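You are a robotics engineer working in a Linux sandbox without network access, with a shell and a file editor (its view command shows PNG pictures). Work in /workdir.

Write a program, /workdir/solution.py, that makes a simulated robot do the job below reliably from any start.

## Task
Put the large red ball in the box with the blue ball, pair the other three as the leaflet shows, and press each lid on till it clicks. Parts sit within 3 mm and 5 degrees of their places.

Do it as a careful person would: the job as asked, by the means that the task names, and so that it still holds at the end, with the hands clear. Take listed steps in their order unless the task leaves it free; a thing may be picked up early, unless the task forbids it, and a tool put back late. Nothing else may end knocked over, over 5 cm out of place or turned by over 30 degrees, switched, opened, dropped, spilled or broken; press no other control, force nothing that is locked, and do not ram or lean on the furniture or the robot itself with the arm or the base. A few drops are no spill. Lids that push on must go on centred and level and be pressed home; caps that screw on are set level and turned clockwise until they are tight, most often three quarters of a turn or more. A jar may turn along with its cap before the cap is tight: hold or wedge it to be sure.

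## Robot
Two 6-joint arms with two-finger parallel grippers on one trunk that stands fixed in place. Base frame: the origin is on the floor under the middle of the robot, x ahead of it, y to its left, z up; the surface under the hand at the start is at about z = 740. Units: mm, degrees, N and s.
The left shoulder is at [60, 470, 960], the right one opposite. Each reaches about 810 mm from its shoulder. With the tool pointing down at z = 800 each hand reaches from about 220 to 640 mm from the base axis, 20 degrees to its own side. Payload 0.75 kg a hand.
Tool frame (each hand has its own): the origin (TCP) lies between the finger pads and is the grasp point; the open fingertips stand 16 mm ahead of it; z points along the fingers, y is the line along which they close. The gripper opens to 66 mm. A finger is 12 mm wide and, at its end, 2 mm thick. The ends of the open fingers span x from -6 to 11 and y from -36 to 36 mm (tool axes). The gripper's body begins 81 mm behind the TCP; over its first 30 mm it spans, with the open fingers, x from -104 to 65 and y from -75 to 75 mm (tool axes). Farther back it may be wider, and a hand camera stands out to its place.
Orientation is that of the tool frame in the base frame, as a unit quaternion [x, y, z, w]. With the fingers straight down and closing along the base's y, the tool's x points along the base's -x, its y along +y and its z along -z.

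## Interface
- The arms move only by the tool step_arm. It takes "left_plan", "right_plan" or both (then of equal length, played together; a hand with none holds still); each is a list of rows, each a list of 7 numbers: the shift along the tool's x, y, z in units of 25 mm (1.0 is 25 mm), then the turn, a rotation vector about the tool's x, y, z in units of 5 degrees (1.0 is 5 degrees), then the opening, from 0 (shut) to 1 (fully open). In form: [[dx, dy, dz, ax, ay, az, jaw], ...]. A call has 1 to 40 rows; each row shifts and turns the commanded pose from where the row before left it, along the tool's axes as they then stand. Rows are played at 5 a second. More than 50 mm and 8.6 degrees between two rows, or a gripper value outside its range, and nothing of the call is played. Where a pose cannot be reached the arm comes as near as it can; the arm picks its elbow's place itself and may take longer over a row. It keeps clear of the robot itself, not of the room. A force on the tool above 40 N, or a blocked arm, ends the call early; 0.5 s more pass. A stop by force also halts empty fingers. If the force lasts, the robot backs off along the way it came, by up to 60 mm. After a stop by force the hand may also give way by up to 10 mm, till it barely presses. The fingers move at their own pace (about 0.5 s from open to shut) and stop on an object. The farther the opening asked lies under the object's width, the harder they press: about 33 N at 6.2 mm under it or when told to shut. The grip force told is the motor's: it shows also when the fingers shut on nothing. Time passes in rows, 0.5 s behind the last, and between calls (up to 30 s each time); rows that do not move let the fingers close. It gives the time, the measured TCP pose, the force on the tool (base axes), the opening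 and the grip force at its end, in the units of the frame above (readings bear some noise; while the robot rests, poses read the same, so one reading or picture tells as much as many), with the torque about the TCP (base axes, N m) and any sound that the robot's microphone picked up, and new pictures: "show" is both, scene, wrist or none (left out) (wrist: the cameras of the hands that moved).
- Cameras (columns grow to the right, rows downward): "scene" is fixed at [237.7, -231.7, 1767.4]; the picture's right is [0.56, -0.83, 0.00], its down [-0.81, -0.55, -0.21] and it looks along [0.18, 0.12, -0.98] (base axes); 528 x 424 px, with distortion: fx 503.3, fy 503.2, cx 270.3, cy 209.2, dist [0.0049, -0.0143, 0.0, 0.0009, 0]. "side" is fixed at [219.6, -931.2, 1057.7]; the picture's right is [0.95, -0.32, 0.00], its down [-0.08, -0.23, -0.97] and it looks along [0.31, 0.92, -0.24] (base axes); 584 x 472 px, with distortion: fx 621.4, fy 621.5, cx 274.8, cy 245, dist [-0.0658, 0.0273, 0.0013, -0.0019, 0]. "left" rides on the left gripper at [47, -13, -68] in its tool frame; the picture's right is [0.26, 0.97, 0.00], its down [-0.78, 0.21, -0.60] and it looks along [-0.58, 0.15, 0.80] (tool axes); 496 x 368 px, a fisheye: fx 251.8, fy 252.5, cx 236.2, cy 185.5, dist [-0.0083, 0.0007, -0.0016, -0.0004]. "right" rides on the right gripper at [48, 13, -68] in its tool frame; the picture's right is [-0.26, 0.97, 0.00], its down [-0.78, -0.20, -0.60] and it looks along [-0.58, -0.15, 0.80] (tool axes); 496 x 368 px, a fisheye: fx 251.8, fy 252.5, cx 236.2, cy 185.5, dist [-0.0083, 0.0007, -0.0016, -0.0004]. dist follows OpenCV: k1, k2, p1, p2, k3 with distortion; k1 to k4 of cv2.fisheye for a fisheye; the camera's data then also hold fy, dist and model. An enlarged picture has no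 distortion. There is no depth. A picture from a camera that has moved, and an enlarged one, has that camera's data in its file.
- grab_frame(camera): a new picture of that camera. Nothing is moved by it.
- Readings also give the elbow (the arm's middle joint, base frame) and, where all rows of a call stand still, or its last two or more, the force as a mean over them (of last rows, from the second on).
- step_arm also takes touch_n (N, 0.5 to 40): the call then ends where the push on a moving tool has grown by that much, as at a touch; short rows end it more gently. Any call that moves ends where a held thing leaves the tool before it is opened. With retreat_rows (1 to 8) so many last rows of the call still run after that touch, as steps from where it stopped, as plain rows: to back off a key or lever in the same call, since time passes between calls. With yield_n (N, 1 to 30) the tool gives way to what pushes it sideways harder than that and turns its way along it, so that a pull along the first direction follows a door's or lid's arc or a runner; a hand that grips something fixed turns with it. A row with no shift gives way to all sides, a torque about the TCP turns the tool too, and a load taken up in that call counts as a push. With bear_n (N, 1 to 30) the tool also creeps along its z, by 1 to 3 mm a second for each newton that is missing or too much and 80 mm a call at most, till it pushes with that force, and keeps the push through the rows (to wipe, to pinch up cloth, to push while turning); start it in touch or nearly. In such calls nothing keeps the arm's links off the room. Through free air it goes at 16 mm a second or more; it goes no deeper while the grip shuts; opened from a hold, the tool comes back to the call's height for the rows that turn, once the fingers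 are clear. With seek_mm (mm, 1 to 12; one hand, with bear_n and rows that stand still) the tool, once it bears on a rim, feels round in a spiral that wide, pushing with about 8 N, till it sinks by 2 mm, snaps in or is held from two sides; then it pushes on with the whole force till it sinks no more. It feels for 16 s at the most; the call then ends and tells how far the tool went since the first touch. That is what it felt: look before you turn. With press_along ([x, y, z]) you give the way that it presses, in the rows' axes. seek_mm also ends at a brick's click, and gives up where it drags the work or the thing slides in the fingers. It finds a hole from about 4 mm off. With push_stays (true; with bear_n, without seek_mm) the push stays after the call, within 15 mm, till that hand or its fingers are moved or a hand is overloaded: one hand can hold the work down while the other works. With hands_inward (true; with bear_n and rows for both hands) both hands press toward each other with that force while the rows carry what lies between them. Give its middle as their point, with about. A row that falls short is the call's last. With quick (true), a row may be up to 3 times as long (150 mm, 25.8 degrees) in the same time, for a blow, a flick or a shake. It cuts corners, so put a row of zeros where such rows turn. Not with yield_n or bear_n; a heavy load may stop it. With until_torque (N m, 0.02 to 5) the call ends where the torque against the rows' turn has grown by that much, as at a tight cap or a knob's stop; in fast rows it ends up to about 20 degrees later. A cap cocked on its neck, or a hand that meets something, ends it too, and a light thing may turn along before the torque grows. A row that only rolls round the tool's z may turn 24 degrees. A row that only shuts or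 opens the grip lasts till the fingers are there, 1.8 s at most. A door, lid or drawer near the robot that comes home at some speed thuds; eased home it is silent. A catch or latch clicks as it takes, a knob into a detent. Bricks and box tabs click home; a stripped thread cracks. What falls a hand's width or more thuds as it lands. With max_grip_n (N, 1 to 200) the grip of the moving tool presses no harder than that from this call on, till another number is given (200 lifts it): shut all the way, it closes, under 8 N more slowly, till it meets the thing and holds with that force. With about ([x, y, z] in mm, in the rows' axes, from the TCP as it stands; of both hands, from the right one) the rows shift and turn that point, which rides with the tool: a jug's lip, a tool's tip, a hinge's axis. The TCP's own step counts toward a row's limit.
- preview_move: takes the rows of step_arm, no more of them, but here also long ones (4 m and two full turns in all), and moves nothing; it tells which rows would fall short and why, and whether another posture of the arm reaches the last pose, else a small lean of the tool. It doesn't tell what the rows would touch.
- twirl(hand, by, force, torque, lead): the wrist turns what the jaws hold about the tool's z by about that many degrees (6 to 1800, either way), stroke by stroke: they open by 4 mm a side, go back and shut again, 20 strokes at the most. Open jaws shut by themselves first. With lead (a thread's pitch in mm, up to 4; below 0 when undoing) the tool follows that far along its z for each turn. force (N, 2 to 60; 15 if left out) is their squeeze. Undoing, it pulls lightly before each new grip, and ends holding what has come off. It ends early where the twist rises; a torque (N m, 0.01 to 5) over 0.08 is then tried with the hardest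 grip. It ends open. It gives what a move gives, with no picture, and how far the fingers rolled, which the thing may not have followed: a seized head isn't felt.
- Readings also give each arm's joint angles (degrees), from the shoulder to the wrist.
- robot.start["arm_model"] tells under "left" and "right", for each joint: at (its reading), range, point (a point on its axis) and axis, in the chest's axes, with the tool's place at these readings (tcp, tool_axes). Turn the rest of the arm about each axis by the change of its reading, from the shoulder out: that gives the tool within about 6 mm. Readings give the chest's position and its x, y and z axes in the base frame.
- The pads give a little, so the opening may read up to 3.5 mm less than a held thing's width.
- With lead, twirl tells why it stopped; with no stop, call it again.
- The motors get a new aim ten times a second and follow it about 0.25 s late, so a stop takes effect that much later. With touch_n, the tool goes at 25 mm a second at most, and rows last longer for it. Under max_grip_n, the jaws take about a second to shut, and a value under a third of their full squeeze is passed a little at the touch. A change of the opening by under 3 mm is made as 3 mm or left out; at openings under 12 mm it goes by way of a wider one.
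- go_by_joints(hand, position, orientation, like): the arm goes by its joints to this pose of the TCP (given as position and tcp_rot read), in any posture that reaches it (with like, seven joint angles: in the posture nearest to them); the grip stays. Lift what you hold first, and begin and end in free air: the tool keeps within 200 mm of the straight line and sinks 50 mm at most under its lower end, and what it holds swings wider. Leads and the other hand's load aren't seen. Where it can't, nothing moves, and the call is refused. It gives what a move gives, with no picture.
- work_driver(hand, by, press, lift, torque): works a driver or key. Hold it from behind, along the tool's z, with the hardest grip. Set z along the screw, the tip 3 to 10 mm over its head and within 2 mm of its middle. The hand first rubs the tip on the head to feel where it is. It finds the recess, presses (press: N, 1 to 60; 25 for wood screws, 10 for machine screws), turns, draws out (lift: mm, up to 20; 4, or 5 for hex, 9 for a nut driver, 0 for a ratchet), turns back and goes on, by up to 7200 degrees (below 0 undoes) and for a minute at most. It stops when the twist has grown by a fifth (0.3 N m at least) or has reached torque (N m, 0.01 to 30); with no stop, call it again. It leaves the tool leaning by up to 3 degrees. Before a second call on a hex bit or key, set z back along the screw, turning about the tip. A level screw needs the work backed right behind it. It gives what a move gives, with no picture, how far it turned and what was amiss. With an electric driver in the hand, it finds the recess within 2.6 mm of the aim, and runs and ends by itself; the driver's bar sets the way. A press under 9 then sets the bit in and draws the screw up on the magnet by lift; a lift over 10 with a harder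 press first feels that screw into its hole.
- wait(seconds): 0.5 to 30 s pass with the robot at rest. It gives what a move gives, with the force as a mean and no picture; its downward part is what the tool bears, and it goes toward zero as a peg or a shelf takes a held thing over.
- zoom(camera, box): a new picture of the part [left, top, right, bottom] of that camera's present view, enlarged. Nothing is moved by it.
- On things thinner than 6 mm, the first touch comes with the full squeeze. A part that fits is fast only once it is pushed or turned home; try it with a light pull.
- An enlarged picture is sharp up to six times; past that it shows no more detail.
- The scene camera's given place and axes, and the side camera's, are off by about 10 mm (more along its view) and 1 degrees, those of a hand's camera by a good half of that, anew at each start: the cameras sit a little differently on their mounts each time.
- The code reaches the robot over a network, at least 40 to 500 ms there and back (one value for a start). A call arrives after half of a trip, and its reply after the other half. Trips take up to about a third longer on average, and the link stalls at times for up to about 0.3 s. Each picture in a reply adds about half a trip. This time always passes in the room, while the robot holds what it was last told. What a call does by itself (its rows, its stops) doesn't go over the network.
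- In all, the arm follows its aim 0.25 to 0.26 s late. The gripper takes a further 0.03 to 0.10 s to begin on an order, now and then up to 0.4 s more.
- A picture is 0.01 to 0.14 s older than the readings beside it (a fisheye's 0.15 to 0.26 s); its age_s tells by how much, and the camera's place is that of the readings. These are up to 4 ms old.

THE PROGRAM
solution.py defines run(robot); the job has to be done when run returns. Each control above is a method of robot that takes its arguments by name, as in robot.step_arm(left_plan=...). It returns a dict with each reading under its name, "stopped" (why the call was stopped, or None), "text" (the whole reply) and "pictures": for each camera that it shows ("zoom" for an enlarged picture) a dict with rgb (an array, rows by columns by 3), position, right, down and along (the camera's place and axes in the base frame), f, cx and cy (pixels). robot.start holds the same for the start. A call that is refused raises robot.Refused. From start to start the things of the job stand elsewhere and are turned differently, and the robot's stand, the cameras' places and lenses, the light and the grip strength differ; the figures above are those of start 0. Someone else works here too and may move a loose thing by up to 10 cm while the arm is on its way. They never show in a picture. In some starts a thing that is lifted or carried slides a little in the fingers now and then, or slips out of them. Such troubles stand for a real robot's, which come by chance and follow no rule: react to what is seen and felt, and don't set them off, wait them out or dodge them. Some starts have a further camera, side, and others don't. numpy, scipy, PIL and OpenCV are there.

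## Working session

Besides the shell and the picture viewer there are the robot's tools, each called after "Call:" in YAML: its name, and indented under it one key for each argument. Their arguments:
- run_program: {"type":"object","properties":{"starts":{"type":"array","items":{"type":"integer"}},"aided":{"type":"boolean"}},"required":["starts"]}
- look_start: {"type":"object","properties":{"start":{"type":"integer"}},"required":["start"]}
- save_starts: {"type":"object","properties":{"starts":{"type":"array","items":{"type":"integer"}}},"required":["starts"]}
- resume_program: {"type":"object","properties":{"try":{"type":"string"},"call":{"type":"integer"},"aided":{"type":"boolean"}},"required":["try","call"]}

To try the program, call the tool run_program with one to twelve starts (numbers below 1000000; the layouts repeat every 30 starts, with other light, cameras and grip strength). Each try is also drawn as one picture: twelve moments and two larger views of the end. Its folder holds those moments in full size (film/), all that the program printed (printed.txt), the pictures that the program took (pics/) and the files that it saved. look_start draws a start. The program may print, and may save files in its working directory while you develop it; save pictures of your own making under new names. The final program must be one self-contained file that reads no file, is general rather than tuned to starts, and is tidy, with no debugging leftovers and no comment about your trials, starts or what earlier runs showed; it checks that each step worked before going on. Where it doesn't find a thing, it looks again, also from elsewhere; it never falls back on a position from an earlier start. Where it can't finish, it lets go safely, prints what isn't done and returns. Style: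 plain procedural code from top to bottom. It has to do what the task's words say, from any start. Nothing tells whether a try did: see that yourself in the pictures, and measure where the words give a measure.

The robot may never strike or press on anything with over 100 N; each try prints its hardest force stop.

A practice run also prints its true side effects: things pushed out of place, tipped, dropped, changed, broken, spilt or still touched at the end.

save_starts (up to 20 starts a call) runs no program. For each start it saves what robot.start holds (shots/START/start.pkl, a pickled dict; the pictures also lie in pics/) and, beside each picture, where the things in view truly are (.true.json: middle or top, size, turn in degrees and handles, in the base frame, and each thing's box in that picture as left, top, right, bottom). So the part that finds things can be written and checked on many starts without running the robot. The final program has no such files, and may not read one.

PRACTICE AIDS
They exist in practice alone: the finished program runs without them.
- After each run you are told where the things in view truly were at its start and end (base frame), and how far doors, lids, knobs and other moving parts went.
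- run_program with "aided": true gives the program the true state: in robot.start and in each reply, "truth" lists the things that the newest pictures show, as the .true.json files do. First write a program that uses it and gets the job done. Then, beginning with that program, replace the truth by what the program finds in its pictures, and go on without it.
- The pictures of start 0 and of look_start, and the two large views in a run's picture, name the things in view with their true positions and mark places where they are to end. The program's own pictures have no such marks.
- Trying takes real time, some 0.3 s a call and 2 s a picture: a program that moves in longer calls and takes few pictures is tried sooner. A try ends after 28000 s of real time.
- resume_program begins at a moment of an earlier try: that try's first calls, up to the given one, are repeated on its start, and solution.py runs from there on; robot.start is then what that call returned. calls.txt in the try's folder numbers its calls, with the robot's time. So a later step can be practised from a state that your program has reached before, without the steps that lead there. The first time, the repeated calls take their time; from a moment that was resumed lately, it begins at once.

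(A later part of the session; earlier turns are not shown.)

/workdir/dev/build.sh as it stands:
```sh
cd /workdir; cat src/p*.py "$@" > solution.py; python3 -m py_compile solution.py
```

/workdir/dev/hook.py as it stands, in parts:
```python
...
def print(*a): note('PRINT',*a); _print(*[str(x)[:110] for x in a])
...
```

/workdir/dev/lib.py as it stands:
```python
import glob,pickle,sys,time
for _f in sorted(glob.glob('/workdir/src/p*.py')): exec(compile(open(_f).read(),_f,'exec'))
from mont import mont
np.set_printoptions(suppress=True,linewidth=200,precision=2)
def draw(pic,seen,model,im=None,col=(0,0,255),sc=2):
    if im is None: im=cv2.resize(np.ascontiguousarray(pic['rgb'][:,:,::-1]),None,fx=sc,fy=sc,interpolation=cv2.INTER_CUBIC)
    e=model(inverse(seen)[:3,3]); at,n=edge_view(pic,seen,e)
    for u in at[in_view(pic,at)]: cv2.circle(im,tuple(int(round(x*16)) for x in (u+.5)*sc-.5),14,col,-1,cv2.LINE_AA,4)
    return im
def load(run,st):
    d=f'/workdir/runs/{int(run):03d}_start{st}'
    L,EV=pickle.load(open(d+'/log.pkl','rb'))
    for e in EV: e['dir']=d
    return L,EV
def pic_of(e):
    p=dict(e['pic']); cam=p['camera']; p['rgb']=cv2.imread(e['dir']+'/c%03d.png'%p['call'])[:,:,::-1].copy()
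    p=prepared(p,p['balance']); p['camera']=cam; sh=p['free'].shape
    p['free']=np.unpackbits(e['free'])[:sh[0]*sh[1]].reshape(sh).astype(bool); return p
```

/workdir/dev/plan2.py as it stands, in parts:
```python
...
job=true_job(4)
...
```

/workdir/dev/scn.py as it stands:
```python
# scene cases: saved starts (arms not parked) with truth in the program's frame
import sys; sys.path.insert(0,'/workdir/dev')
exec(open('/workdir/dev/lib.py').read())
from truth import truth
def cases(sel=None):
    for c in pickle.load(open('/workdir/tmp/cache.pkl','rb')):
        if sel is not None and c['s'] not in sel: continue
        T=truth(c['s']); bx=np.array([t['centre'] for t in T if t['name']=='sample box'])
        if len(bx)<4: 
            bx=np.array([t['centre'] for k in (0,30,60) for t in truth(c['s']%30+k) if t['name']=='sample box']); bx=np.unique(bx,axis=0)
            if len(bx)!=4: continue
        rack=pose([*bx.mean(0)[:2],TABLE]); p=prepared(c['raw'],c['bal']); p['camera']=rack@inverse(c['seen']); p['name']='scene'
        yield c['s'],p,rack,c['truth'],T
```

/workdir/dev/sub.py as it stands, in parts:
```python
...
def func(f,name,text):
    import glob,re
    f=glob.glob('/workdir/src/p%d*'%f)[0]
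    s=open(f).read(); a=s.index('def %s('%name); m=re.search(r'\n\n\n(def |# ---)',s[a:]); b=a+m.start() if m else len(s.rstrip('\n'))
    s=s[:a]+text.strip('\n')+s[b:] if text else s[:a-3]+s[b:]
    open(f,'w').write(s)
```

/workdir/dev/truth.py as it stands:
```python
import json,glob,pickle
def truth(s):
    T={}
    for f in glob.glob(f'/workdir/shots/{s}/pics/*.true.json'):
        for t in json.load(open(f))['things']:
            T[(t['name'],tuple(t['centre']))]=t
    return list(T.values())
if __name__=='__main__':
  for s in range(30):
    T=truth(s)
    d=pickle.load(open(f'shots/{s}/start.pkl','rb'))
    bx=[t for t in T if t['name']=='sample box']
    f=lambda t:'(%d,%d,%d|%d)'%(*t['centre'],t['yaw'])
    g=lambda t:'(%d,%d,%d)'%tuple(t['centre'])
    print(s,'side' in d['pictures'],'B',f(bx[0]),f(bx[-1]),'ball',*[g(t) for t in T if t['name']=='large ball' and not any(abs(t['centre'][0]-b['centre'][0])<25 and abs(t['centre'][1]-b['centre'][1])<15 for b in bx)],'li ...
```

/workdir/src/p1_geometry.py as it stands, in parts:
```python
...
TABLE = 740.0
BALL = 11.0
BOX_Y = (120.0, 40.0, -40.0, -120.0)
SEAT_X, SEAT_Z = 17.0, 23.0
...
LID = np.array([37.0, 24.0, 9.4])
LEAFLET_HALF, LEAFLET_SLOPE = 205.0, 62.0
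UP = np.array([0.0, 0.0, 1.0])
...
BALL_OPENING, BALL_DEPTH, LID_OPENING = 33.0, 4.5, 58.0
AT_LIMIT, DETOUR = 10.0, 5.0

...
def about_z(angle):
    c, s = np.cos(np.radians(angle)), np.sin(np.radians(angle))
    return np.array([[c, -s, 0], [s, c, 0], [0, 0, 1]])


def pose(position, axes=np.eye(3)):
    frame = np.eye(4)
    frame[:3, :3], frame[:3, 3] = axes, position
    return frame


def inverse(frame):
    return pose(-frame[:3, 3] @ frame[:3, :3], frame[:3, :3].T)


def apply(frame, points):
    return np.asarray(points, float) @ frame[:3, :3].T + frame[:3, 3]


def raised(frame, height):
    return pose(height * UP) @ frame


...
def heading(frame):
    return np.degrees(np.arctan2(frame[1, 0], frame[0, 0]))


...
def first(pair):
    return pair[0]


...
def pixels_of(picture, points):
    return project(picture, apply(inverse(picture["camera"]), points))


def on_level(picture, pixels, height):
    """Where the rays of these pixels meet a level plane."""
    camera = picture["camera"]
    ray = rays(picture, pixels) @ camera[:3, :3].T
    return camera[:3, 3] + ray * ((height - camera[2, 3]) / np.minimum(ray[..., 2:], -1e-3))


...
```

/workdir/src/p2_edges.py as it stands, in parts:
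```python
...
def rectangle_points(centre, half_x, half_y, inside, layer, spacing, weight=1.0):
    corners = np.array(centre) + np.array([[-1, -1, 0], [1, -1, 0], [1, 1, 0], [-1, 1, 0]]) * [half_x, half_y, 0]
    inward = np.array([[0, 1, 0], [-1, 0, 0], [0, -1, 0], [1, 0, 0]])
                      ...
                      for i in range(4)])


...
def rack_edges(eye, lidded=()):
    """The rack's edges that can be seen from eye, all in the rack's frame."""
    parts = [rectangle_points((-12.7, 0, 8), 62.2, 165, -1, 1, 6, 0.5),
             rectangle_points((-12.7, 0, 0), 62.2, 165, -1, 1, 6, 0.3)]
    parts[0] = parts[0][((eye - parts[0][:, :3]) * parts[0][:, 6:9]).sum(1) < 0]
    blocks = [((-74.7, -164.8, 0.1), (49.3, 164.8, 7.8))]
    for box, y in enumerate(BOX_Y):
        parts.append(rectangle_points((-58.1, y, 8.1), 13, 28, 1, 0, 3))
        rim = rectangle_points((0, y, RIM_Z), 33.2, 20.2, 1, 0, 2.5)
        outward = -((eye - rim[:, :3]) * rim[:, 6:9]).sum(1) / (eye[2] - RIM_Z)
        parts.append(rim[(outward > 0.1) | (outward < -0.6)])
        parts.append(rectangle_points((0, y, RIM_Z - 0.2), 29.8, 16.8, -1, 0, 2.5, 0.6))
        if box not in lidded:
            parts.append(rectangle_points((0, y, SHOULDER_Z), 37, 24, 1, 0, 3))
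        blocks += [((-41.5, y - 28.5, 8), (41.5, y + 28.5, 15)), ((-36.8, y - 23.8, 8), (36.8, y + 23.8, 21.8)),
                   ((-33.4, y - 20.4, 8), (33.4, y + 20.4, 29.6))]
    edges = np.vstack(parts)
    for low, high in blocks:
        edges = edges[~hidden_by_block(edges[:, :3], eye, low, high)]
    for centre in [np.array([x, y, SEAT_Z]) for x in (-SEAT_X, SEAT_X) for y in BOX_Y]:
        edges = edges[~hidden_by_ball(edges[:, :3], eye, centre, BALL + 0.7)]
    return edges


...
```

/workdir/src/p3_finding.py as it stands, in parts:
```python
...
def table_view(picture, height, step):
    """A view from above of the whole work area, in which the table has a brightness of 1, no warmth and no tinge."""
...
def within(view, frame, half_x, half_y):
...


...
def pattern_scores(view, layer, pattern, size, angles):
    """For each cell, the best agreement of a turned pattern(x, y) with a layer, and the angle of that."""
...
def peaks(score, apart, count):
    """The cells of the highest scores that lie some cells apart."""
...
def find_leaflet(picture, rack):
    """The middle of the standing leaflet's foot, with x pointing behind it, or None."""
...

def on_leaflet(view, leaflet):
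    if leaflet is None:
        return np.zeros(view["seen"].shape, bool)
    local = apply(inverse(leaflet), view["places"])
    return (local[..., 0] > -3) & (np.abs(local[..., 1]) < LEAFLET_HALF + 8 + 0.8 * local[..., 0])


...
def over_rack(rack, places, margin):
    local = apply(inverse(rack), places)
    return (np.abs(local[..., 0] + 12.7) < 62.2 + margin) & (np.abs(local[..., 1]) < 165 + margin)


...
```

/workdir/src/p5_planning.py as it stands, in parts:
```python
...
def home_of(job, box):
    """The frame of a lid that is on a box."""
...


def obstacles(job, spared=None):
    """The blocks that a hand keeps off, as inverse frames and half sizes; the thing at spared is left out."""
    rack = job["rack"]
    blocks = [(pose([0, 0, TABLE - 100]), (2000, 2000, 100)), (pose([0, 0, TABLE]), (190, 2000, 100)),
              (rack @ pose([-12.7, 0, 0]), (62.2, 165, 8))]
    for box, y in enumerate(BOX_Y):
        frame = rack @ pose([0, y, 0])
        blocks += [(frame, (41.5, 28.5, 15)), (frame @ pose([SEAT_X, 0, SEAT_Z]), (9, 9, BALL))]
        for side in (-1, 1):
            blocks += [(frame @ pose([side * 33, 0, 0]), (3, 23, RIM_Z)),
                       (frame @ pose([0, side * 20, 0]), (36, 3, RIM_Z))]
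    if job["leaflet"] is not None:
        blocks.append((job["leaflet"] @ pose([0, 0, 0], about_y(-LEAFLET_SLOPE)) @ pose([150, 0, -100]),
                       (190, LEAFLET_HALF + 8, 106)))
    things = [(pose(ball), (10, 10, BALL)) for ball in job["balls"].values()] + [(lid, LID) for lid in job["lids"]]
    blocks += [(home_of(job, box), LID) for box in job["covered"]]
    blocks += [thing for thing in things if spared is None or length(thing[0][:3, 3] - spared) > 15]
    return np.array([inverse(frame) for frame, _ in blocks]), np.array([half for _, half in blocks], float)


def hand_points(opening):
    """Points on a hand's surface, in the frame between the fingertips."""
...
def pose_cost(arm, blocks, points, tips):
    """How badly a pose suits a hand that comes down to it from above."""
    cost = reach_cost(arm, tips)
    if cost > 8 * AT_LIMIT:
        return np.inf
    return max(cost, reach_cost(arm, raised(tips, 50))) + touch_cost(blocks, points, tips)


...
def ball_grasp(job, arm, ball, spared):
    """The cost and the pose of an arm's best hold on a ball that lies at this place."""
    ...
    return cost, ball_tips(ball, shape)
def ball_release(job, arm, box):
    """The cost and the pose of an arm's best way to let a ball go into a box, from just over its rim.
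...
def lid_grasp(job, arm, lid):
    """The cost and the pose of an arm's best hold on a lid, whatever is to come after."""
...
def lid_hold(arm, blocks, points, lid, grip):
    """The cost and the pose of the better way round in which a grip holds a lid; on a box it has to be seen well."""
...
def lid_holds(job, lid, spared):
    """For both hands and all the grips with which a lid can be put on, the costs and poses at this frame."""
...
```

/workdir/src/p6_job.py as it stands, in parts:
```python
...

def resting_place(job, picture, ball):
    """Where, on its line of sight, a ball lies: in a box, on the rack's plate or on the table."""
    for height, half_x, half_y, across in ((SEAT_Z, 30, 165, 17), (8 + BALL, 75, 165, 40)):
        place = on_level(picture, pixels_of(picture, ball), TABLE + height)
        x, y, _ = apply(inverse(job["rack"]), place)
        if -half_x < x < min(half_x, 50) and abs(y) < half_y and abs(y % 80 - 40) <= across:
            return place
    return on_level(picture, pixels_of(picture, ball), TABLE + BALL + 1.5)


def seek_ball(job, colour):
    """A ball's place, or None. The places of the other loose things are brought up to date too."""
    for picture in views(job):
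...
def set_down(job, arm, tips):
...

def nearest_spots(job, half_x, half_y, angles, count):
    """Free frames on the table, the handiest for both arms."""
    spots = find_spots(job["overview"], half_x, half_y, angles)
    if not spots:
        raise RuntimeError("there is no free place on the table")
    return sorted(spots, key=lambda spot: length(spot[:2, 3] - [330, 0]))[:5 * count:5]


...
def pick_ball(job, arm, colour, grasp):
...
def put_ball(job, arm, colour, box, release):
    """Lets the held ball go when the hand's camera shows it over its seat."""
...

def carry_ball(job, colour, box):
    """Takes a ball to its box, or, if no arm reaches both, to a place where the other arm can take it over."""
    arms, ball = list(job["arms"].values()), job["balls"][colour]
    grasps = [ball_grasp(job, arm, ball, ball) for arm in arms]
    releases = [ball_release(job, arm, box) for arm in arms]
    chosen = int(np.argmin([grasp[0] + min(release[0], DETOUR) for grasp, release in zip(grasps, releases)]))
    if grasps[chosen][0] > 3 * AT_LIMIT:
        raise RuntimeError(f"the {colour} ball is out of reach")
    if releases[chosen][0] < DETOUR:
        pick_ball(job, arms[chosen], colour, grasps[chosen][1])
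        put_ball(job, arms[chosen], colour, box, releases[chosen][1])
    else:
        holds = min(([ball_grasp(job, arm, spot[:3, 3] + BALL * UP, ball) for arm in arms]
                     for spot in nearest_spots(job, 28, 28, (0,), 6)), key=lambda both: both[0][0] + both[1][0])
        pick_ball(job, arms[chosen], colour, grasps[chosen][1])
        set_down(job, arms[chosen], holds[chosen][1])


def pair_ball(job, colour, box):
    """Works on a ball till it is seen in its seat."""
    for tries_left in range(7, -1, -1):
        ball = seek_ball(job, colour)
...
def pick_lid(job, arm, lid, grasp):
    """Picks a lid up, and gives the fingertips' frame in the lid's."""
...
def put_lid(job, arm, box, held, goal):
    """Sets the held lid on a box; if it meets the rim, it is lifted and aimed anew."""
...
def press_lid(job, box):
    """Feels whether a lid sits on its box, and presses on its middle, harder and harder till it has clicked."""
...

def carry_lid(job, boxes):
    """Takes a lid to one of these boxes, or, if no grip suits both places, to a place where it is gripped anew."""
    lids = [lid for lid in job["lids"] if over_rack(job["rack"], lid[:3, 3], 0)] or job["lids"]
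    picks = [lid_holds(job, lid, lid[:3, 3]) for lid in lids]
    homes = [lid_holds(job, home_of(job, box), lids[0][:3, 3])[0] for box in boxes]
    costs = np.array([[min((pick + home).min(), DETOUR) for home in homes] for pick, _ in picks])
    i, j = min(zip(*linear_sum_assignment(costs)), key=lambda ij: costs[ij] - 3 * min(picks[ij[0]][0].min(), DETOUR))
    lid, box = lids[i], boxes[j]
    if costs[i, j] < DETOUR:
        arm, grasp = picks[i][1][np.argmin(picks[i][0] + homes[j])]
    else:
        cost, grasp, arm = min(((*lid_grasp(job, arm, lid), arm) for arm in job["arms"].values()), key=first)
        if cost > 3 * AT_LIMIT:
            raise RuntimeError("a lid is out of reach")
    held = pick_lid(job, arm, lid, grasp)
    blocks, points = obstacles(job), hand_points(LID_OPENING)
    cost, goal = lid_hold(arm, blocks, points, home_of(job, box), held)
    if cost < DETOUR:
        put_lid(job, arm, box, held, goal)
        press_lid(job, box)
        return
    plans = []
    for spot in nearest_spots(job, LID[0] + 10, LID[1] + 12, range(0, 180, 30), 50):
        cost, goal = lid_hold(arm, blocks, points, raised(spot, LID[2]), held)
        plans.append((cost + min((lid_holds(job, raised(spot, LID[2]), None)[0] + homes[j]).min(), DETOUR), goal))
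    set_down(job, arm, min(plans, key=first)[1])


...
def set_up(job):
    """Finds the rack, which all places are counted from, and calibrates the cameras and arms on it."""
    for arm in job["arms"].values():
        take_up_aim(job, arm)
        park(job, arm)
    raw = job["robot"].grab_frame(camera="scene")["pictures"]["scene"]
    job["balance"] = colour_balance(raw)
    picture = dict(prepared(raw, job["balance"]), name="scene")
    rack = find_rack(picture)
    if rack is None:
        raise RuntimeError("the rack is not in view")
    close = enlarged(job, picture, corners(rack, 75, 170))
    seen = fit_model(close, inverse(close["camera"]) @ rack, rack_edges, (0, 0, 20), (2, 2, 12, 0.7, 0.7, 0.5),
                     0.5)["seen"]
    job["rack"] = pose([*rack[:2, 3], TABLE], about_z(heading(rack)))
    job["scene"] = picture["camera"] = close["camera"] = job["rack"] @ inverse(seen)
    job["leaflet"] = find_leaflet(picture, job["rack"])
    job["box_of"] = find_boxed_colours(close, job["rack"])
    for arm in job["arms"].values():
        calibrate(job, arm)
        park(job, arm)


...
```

View /workdir/tmp/m.png

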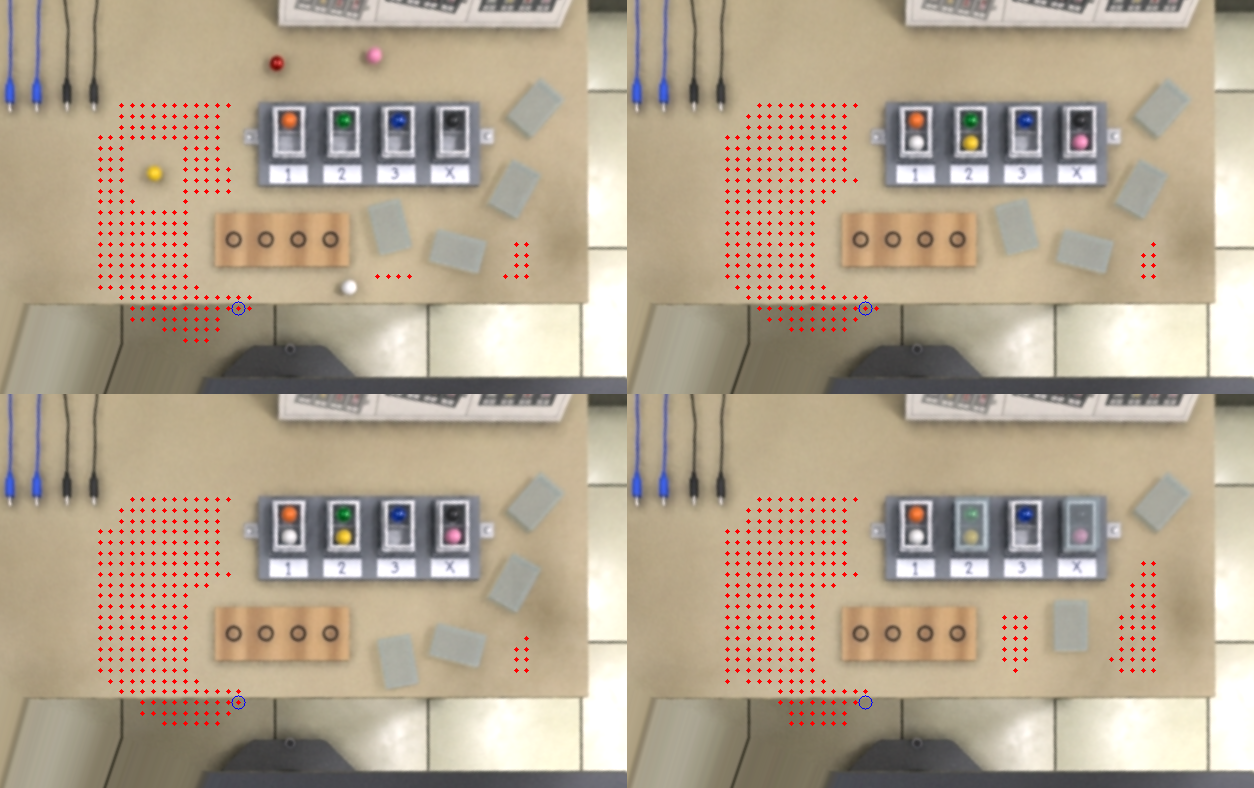

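```bash
cd /workdir && cat dev/plan2.py; python3 - <<'E'
import sys; sys.path.insert(0,'dev'); from sub import *
func(3,'find_spots','''
def find_spots(picture, rack, half_x, half_y, angles):
    """Frames on the bare, even table near the rack with room for a thing of this size, the most central first."""
    view = table_view(picture, 0, 3.0)
    light = cv2.blur(view["rgb"].mean(2), (2, 2))
    bare = view["seen"] & (np.abs(cv2.blur(view["warmth"], (2, 2))) < 0.045) & within(view, rack, 232, 300)
    bare &= (np.hypot(*np.gradient(light)) < 0.06) & (light > 0.6)
    x, y = np.mgrid[-24:25, -24:25] * view["step"]
    spots = []
    for angle in angles:
        kernel = np.float32((np.abs(np.dstack([x, y, 0 * x]) @ about_z(angle))[..., :2] <= [half_x, half_y]).all(2))
        taken = cv2.filter2D(np.float32(~bare), -1, kernel)
        score = np.where(taken < 1.5, 1000 - np.linalg.norm(view["places"][..., :2] - [rack[0, 3] - 120, 0], axis=2), 0)
        spots += [(-score[cell], pose(view["places"][cell], about_z(angle)))
                  for cell in peaks(score, 8, 20) if score[cell] > 0]
    return [spot for _, spot in sorted(spots, key=first)]
''')
func(6,'nearest_spots','')
func(6,'carry_ball','''
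def carry_ball(job, colour, box):
    """Takes a ball to its box, or, if no arm reaches both well, to a place where the other arm can take it over."""
    arms, ball = list(job["arms"].values()), job["balls"][colour]
    grasps = [ball_grasp(job, arm, ball, ball) for arm in arms]
    releases = [ball_release(job, arm, box) for arm in arms]
    plans = [(grasps[i][0] + releases[i][0], i, None) for i in (0, 1)]
    if min(plans, key=first)[0] > DETOUR + min(grasps, key=first)[0] + min(releases, key=first)[0]:
        for spot in find_spots(job["overview"], job["rack"], BALL + 2, BALL + 16, (0,))[:12]:
            holds = [ball_grasp(job, arm, spot[:3, 3] + BALL * UP, ball) for arm in arms]
            plans += [(grasps[i][0] + holds[0][0] + DETOUR + holds[1][0] + releases[1 - i][0], i, holds[i][1])
                      for i in (0, 1)]
    cost, i, handover = min(plans, key=first)
    if cost > 4 * AT_LIMIT:
        raise RuntimeError(f"the {colour} ball is out of reach")
    pick_ball(job, arms[i], colour, grasps[i][1])
    if handover is None:
        put_ball(job, arms[i], colour, box, releases[i][1])
    else:
        set_down(job, arms[i], handover)
''')
func(6,'carry_lid','''
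def lid_stops(job, lid, to_home):
    """Places where a lid can be gripped anew, each with the cost of the rest of its way to the box."""
    spots = find_spots(job["overview"], job["rack"], LID[0] + 6, LID[1] + 8, range(0, 180, 15))[:150]
    spots = [raised(spot, LID[2]) for spot in spots]
    if not spots:
        return []
    holds = np.array([lid_holds(job, spot, lid[:3, 3])[0] for spot in spots])
    rest = DETOUR + (holds + to_home).min(1)
    rest = DETOUR + (holds + np.minimum(to_home, (holds + rest[:, None]).min(0))).min(1)
    return list(zip(rest, spots))


def lid_goal(job, arm, lid, held, places):
    """The cost, the pose and the place that suit a held lid best."""
    blocks, points = obstacles(job, lid[:3, 3]), hand_points(LID_OPENING)
    plans = [(*lid_hold(arm, blocks, points, place, held), rest, place) for rest, place in places]
    return min(((cost + rest, tips, place) for cost, tips, rest, place in plans), key=first)


def carry_lid(job, boxes):
    """Takes a lid to one of these boxes, or, if no grip suits both places, to a place where it is gripped anew."""
    lids = [lid for lid in job["lids"] if over_rack(job["rack"], lid[:3, 3], 0)][:1] or job["lids"]
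    picks = [lid_holds(job, lid, lid[:3, 3]) for lid in lids]
    homes = [lid_holds(job, home_of(job, box), lids[0][:3, 3])[0] for box in boxes]
    costs = np.array([[min((pick + home).min() - pick.min() - home.min(), 2 * DETOUR) for home in homes]
                      for pick, _ in picks])
    i, j = min(zip(*linear_sum_assignment(costs)), key=lambda ij: costs[ij] - 3 * min(picks[ij[0]][0].min(), 5))
    lid, box, home = lids[i], boxes[j], home_of(job, boxes[j])
    places, direct = [(0, home)], picks[i][0] + homes[j]
    plans = [(direct.min(), *picks[i][1][direct.argmin()])]
    if direct.min() > homes[j].min() + DETOUR:
        places += lid_stops(job, lid, homes[j])
        grasps = [(*lid_grasp(job, arm, lid), arm) for arm in job["arms"].values()]
        grasps += [(cost, tips, arm) for cost, (arm, tips) in zip(*picks[i]) if cost < AT_LIMIT]
        plans += [(cost + lid_goal(job, arm, lid, inverse(lid) @ tips, places)[0], arm, tips)
                  for cost, tips, arm in grasps]
    cost, arm, grasp = min(plans, key=first)
    if cost > 5 * AT_LIMIT:
        raise RuntimeError("a lid is out of reach")
    held = pick_lid(job, arm, lid, grasp)
    _, goal, place = lid_goal(job, arm, lid, held, places)
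    if place is home:
        put_lid(job, arm, box, held, goal)
        press_lid(job, box)
    else:
        set_down(job, arm, goal)
''')
sub(5,'''    if cost > 8 * AT_LIMIT:
        return np.inf''','''    if cost > 8 * AT_LIMIT:
        return 100 * AT_LIMIT''')
sub(1,"AT_LIMIT, DETOUR = 10.0, 5.0","AT_LIMIT, DETOUR = 10.0, 2.5")
E
```

```text
import sys; sys.path.insert(0,'/workdir/dev')
from plan1 import *
def why(job,arm,tips,opening,spared,c):
    frames,halves=obstacles(job,spared);points=hand_points(opening)
    local = apply(tips, points) @ frames[:, :3, :3].transpose(0, 2, 1) + frames[:, None, :3, 3]
    room=((np.abs(local) - halves[:, None]).max(2) + 0.06 * points[:, 2]);b,p=np.unravel_index(room.argmin(),room.shape)
    print('   %.1f'%c,arm['hand'],'z',tips[:3,2],'roll %.0f'%np.degrees(np.arcsin(tips[2,1])),tips[:3,3]-spared,'q',joints_for(arm,tips).round(),'reach %.1f %.1f'%(reach_cost(arm,tips),reach_cost(arm,raised(tips,50))),'room %.1f'%room.min(),halves[b],points[p].round())
for s,i in ((15,2),(26,3),(7,0)):
    job=true_job(s);b=job['balls'][i];print(s,b)
    for h in HANDS:
        t0=time.time();c,t=ball_grasp(job,job['arms'][h],b,b)
        if c<99: why(job,job['arms'][h],t,33,b,c)
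print(time.time()-t0)
for s,i in ((16,1),(17,0),(24,2),(20,3)):
    job=true_job(s);job['balls']={};l=job['lids'][i];print(s,l[:3,3],heading(l))
    for h in HANDS:
        t0=time.time();c,t=lid_grasp(job,job['arms'][h],l)
        if c<99: why(job,job['arms'][h],t,58,l[:3,3],c)
print(time.time()-t0)
job=true_job(4)
for b in range(4):
    for h in HANDS:
        c,t=lid_press(job,job['arms'][h],b)
        if c<20: why(job,job['arms'][h],t,0,home_of(job,b)[:3,3],c)
```

```bash
cd /workdir && cat > tmp/sp.py <<'E'
exec(open('/workdir/dev/scn.py').read())
ims=[]
for r,st in ((27,15),(27,16),(27,20),(27,26),(23,0),(23,24)):
    L,EV=load(r,st); e=[e for e in EV if e['kind']=='lids'][0]
    p=pic_of(e); v=table_view(p,0,2); im=np.ascontiguousarray(np.clip(v['rgb']*170,0,255).astype(np.uint8)[:,:,::-1])
    for s in find_spots(p,e['rack'],43,32,range(0,180,15))[:150]: cv2.circle(im,(int((s[1,3]+560)/2),int((s[0,3]-160)/2)),1,(255,0,0),-1)
    for s in find_spots(p,e['rack'],13,27,(0,))[:12]: cv2.circle(im,(int((s[1,3]+560)/2),int((s[0,3]-160)/2)),2,(0,0,255),-1)
    ims.append(im[::-1,::-1][80:,60:-60])
cv2.imwrite('tmp/m.png',np.vstack([np.hstack(ims[:3]),np.hstack(ims[3:])]))
print(sorted({t['centre'][2] for s in range(30) for t in truth(s) if t['name']=='large ball'}))
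E
python3 tmp/sp.py
```

```text
[751.0, 757.0, 759.0, 763.0]
```

View /workdir/tmp/m.png

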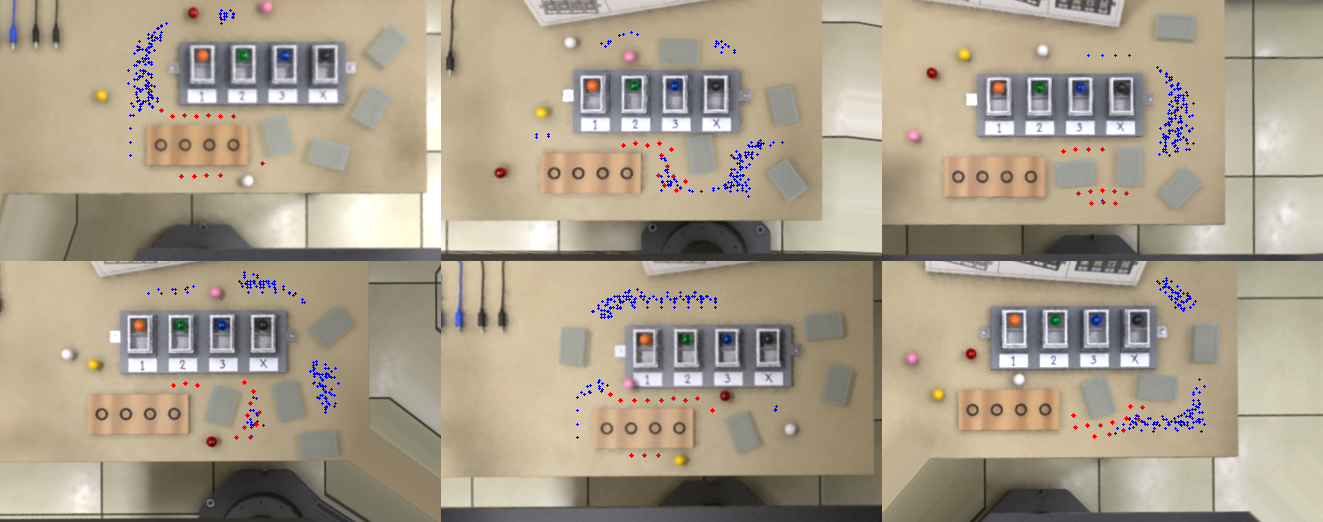

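```bash
cd /workdir && python3 - <<'E'
import sys; sys.path.insert(0,'dev'); from sub import *
sub(3,'def find_spots(picture, rack, half_x, half_y, angles):','def find_spots(picture, rack, half_x, half_y, angles, lifted_lid=None):')
sub(3,''' < 0.045) & within(view, rack, 232, 300)
    bare &= (np.hypot(*np.gradient(light)) < 0.06) & (light > 0.6)
''',''' < 0.045)
    bare &= (np.hypot(*np.gradient(light)) < 0.06) & (light > 0.6)
    if lifted_lid is not None:
        bare |= within(view, lifted_lid, LID[0] + 8, LID[1] + 8) & (view["warmth"] < 0.045)
    bare &= within(view, rack, 232, 300) & ~over_rack(rack, view["places"], 2)
''')
sub(6,"range(0, 180, 15))[:150]","range(0, 180, 15), lid)[:150]")
sub(3,'''def on_leaflet(''','''def board_pattern(x, y):
    outside = np.maximum(np.abs(x) - BOARD[0], np.abs(y) - BOARD[1])
    return 2.0 * (outside < 0) - (outside < 10)


def find_board(picture):
    """The frame of the low wooden board that is meant for the loose balls, or None."""
    view = table_view(picture, BOARD[2], 3.0)
    layer = np.clip(view["warmth"] / 0.05 - 0.7, 0, 1) * view["seen"]
    score, angle = pattern_scores(view, layer, board_pattern, 130, np.arange(-45, 46, 3))
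    cell = peaks(score, 1, 1)[0]
    return pose([*view["places"][cell][:2], TABLE], about_z(angle[cell])) if score[cell] > 0.5 else None


def on_leaflet(''')
sub(1,"LEAFLET_HALF, LEAFLET_SLOPE =","BOARD = np.array([40.0, 102.0, 6.0])\nLEAFLET_HALF, LEAFLET_SLOPE =")
sub(5,'''    if job["leaflet"] is not None:''','''    if job["board"] is not None:
        blocks.append((job["board"], BOARD))
    if job["leaflet"] is not None:''')
sub(6,'''    job["leaflet"] = find_leaflet(picture, job["rack"])''','''    job["leaflet"], job["board"] = find_leaflet(picture, job["rack"]), find_board(picture)''')
func(6,'resting_place','''
def resting_place(job, picture, ball):
    """Where, on its line of sight, a ball lies: in a box, on the rack's plate, on the board or on the table."""
    floors = [(job["rack"] @ pose([0, y, 0]), (30, 17, SEAT_Z - BALL)) for y in BOX_Y]
    floors += [(job["rack"] @ pose([PLATE_X, 0, 0]), PLATE), (job["board"], BOARD)]
    pixel = pixels_of(picture, ball)
    for frame, size in floors:
        place = on_level(picture, pixel, TABLE + size[2] + BALL)
        if frame is not None and (np.abs(apply(inverse(frame), place)[:2]) < size[:2]).all():
            return place
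    return on_level(picture, pixel, TABLE + BALL)
''')
sub(1,"BOARD = np","PLATE_X, PLATE = -12.7, np.array([62.2, 165.0, 8.0])\nBOARD = np")
sub(3,"(np.abs(local[..., 0] + 12.7) < 62.2 + margin) & (np.abs(local[..., 1]) < 165 + margin)","(np.abs(local[..., :2] - [PLATE_X, 0]) < PLATE[:2] + margin).all(-1)")
sub(5,"(rack @ pose([-12.7, 0, 0]), (62.2, 165, 8))","(rack @ pose([PLATE_X, 0, 0]), PLATE)")
sub(2,'''rectangle_points((-12.7, 0, 8), 62.2, 165, -1, 1, 6, 0.5),
             rectangle_points((-12.7, 0, 0), 62.2, 165, -1''','''rectangle_points((PLATE_X, 0, PLATE[2]), *PLATE[:2], -1, 1, 6, 0.5),
             rectangle_points((PLATE_X, 0, 0), *PLATE[:2], -1''')
E
cat > tmp/bd.py <<'E'
exec(open('/workdir/dev/scn.py').read())
for r,st in ((27,15),(27,16),(27,20),(27,26),(23,0),(23,24),(27,5)):
    L,EV=load(r,st); e=[e for e in EV if e['kind']=='lids'][0]
    p=pic_of(e); b=inverse(e['rack'])@find_board(p); v=table_view(p,6,1); m=(v['warmth']>.06)&within(v,e['rack']@b,50,112); print(b[:2,3],round(heading(b)),np.median(m.sum(0)[m.sum(0)>20]),np.median(m.sum(1)[m.sum(1)>40]))
E
python3 tmp/bd.py; sh dev/build.sh dev/hook.py
```

```text
[-156.01  129.4 ] 0 82.0 202.0
[-156.21  130.87] 0 81.0 202.0
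[-155.86  130.04] 0 82.0 202.0
[-156.61  128.44] 0 79.0 202.0
[-154.58  130.27] 0 79.0 201.0
[-154.85  128.96] 0 83.0 203.0
[-154.8   129.05] -1 83.0 202.0
```

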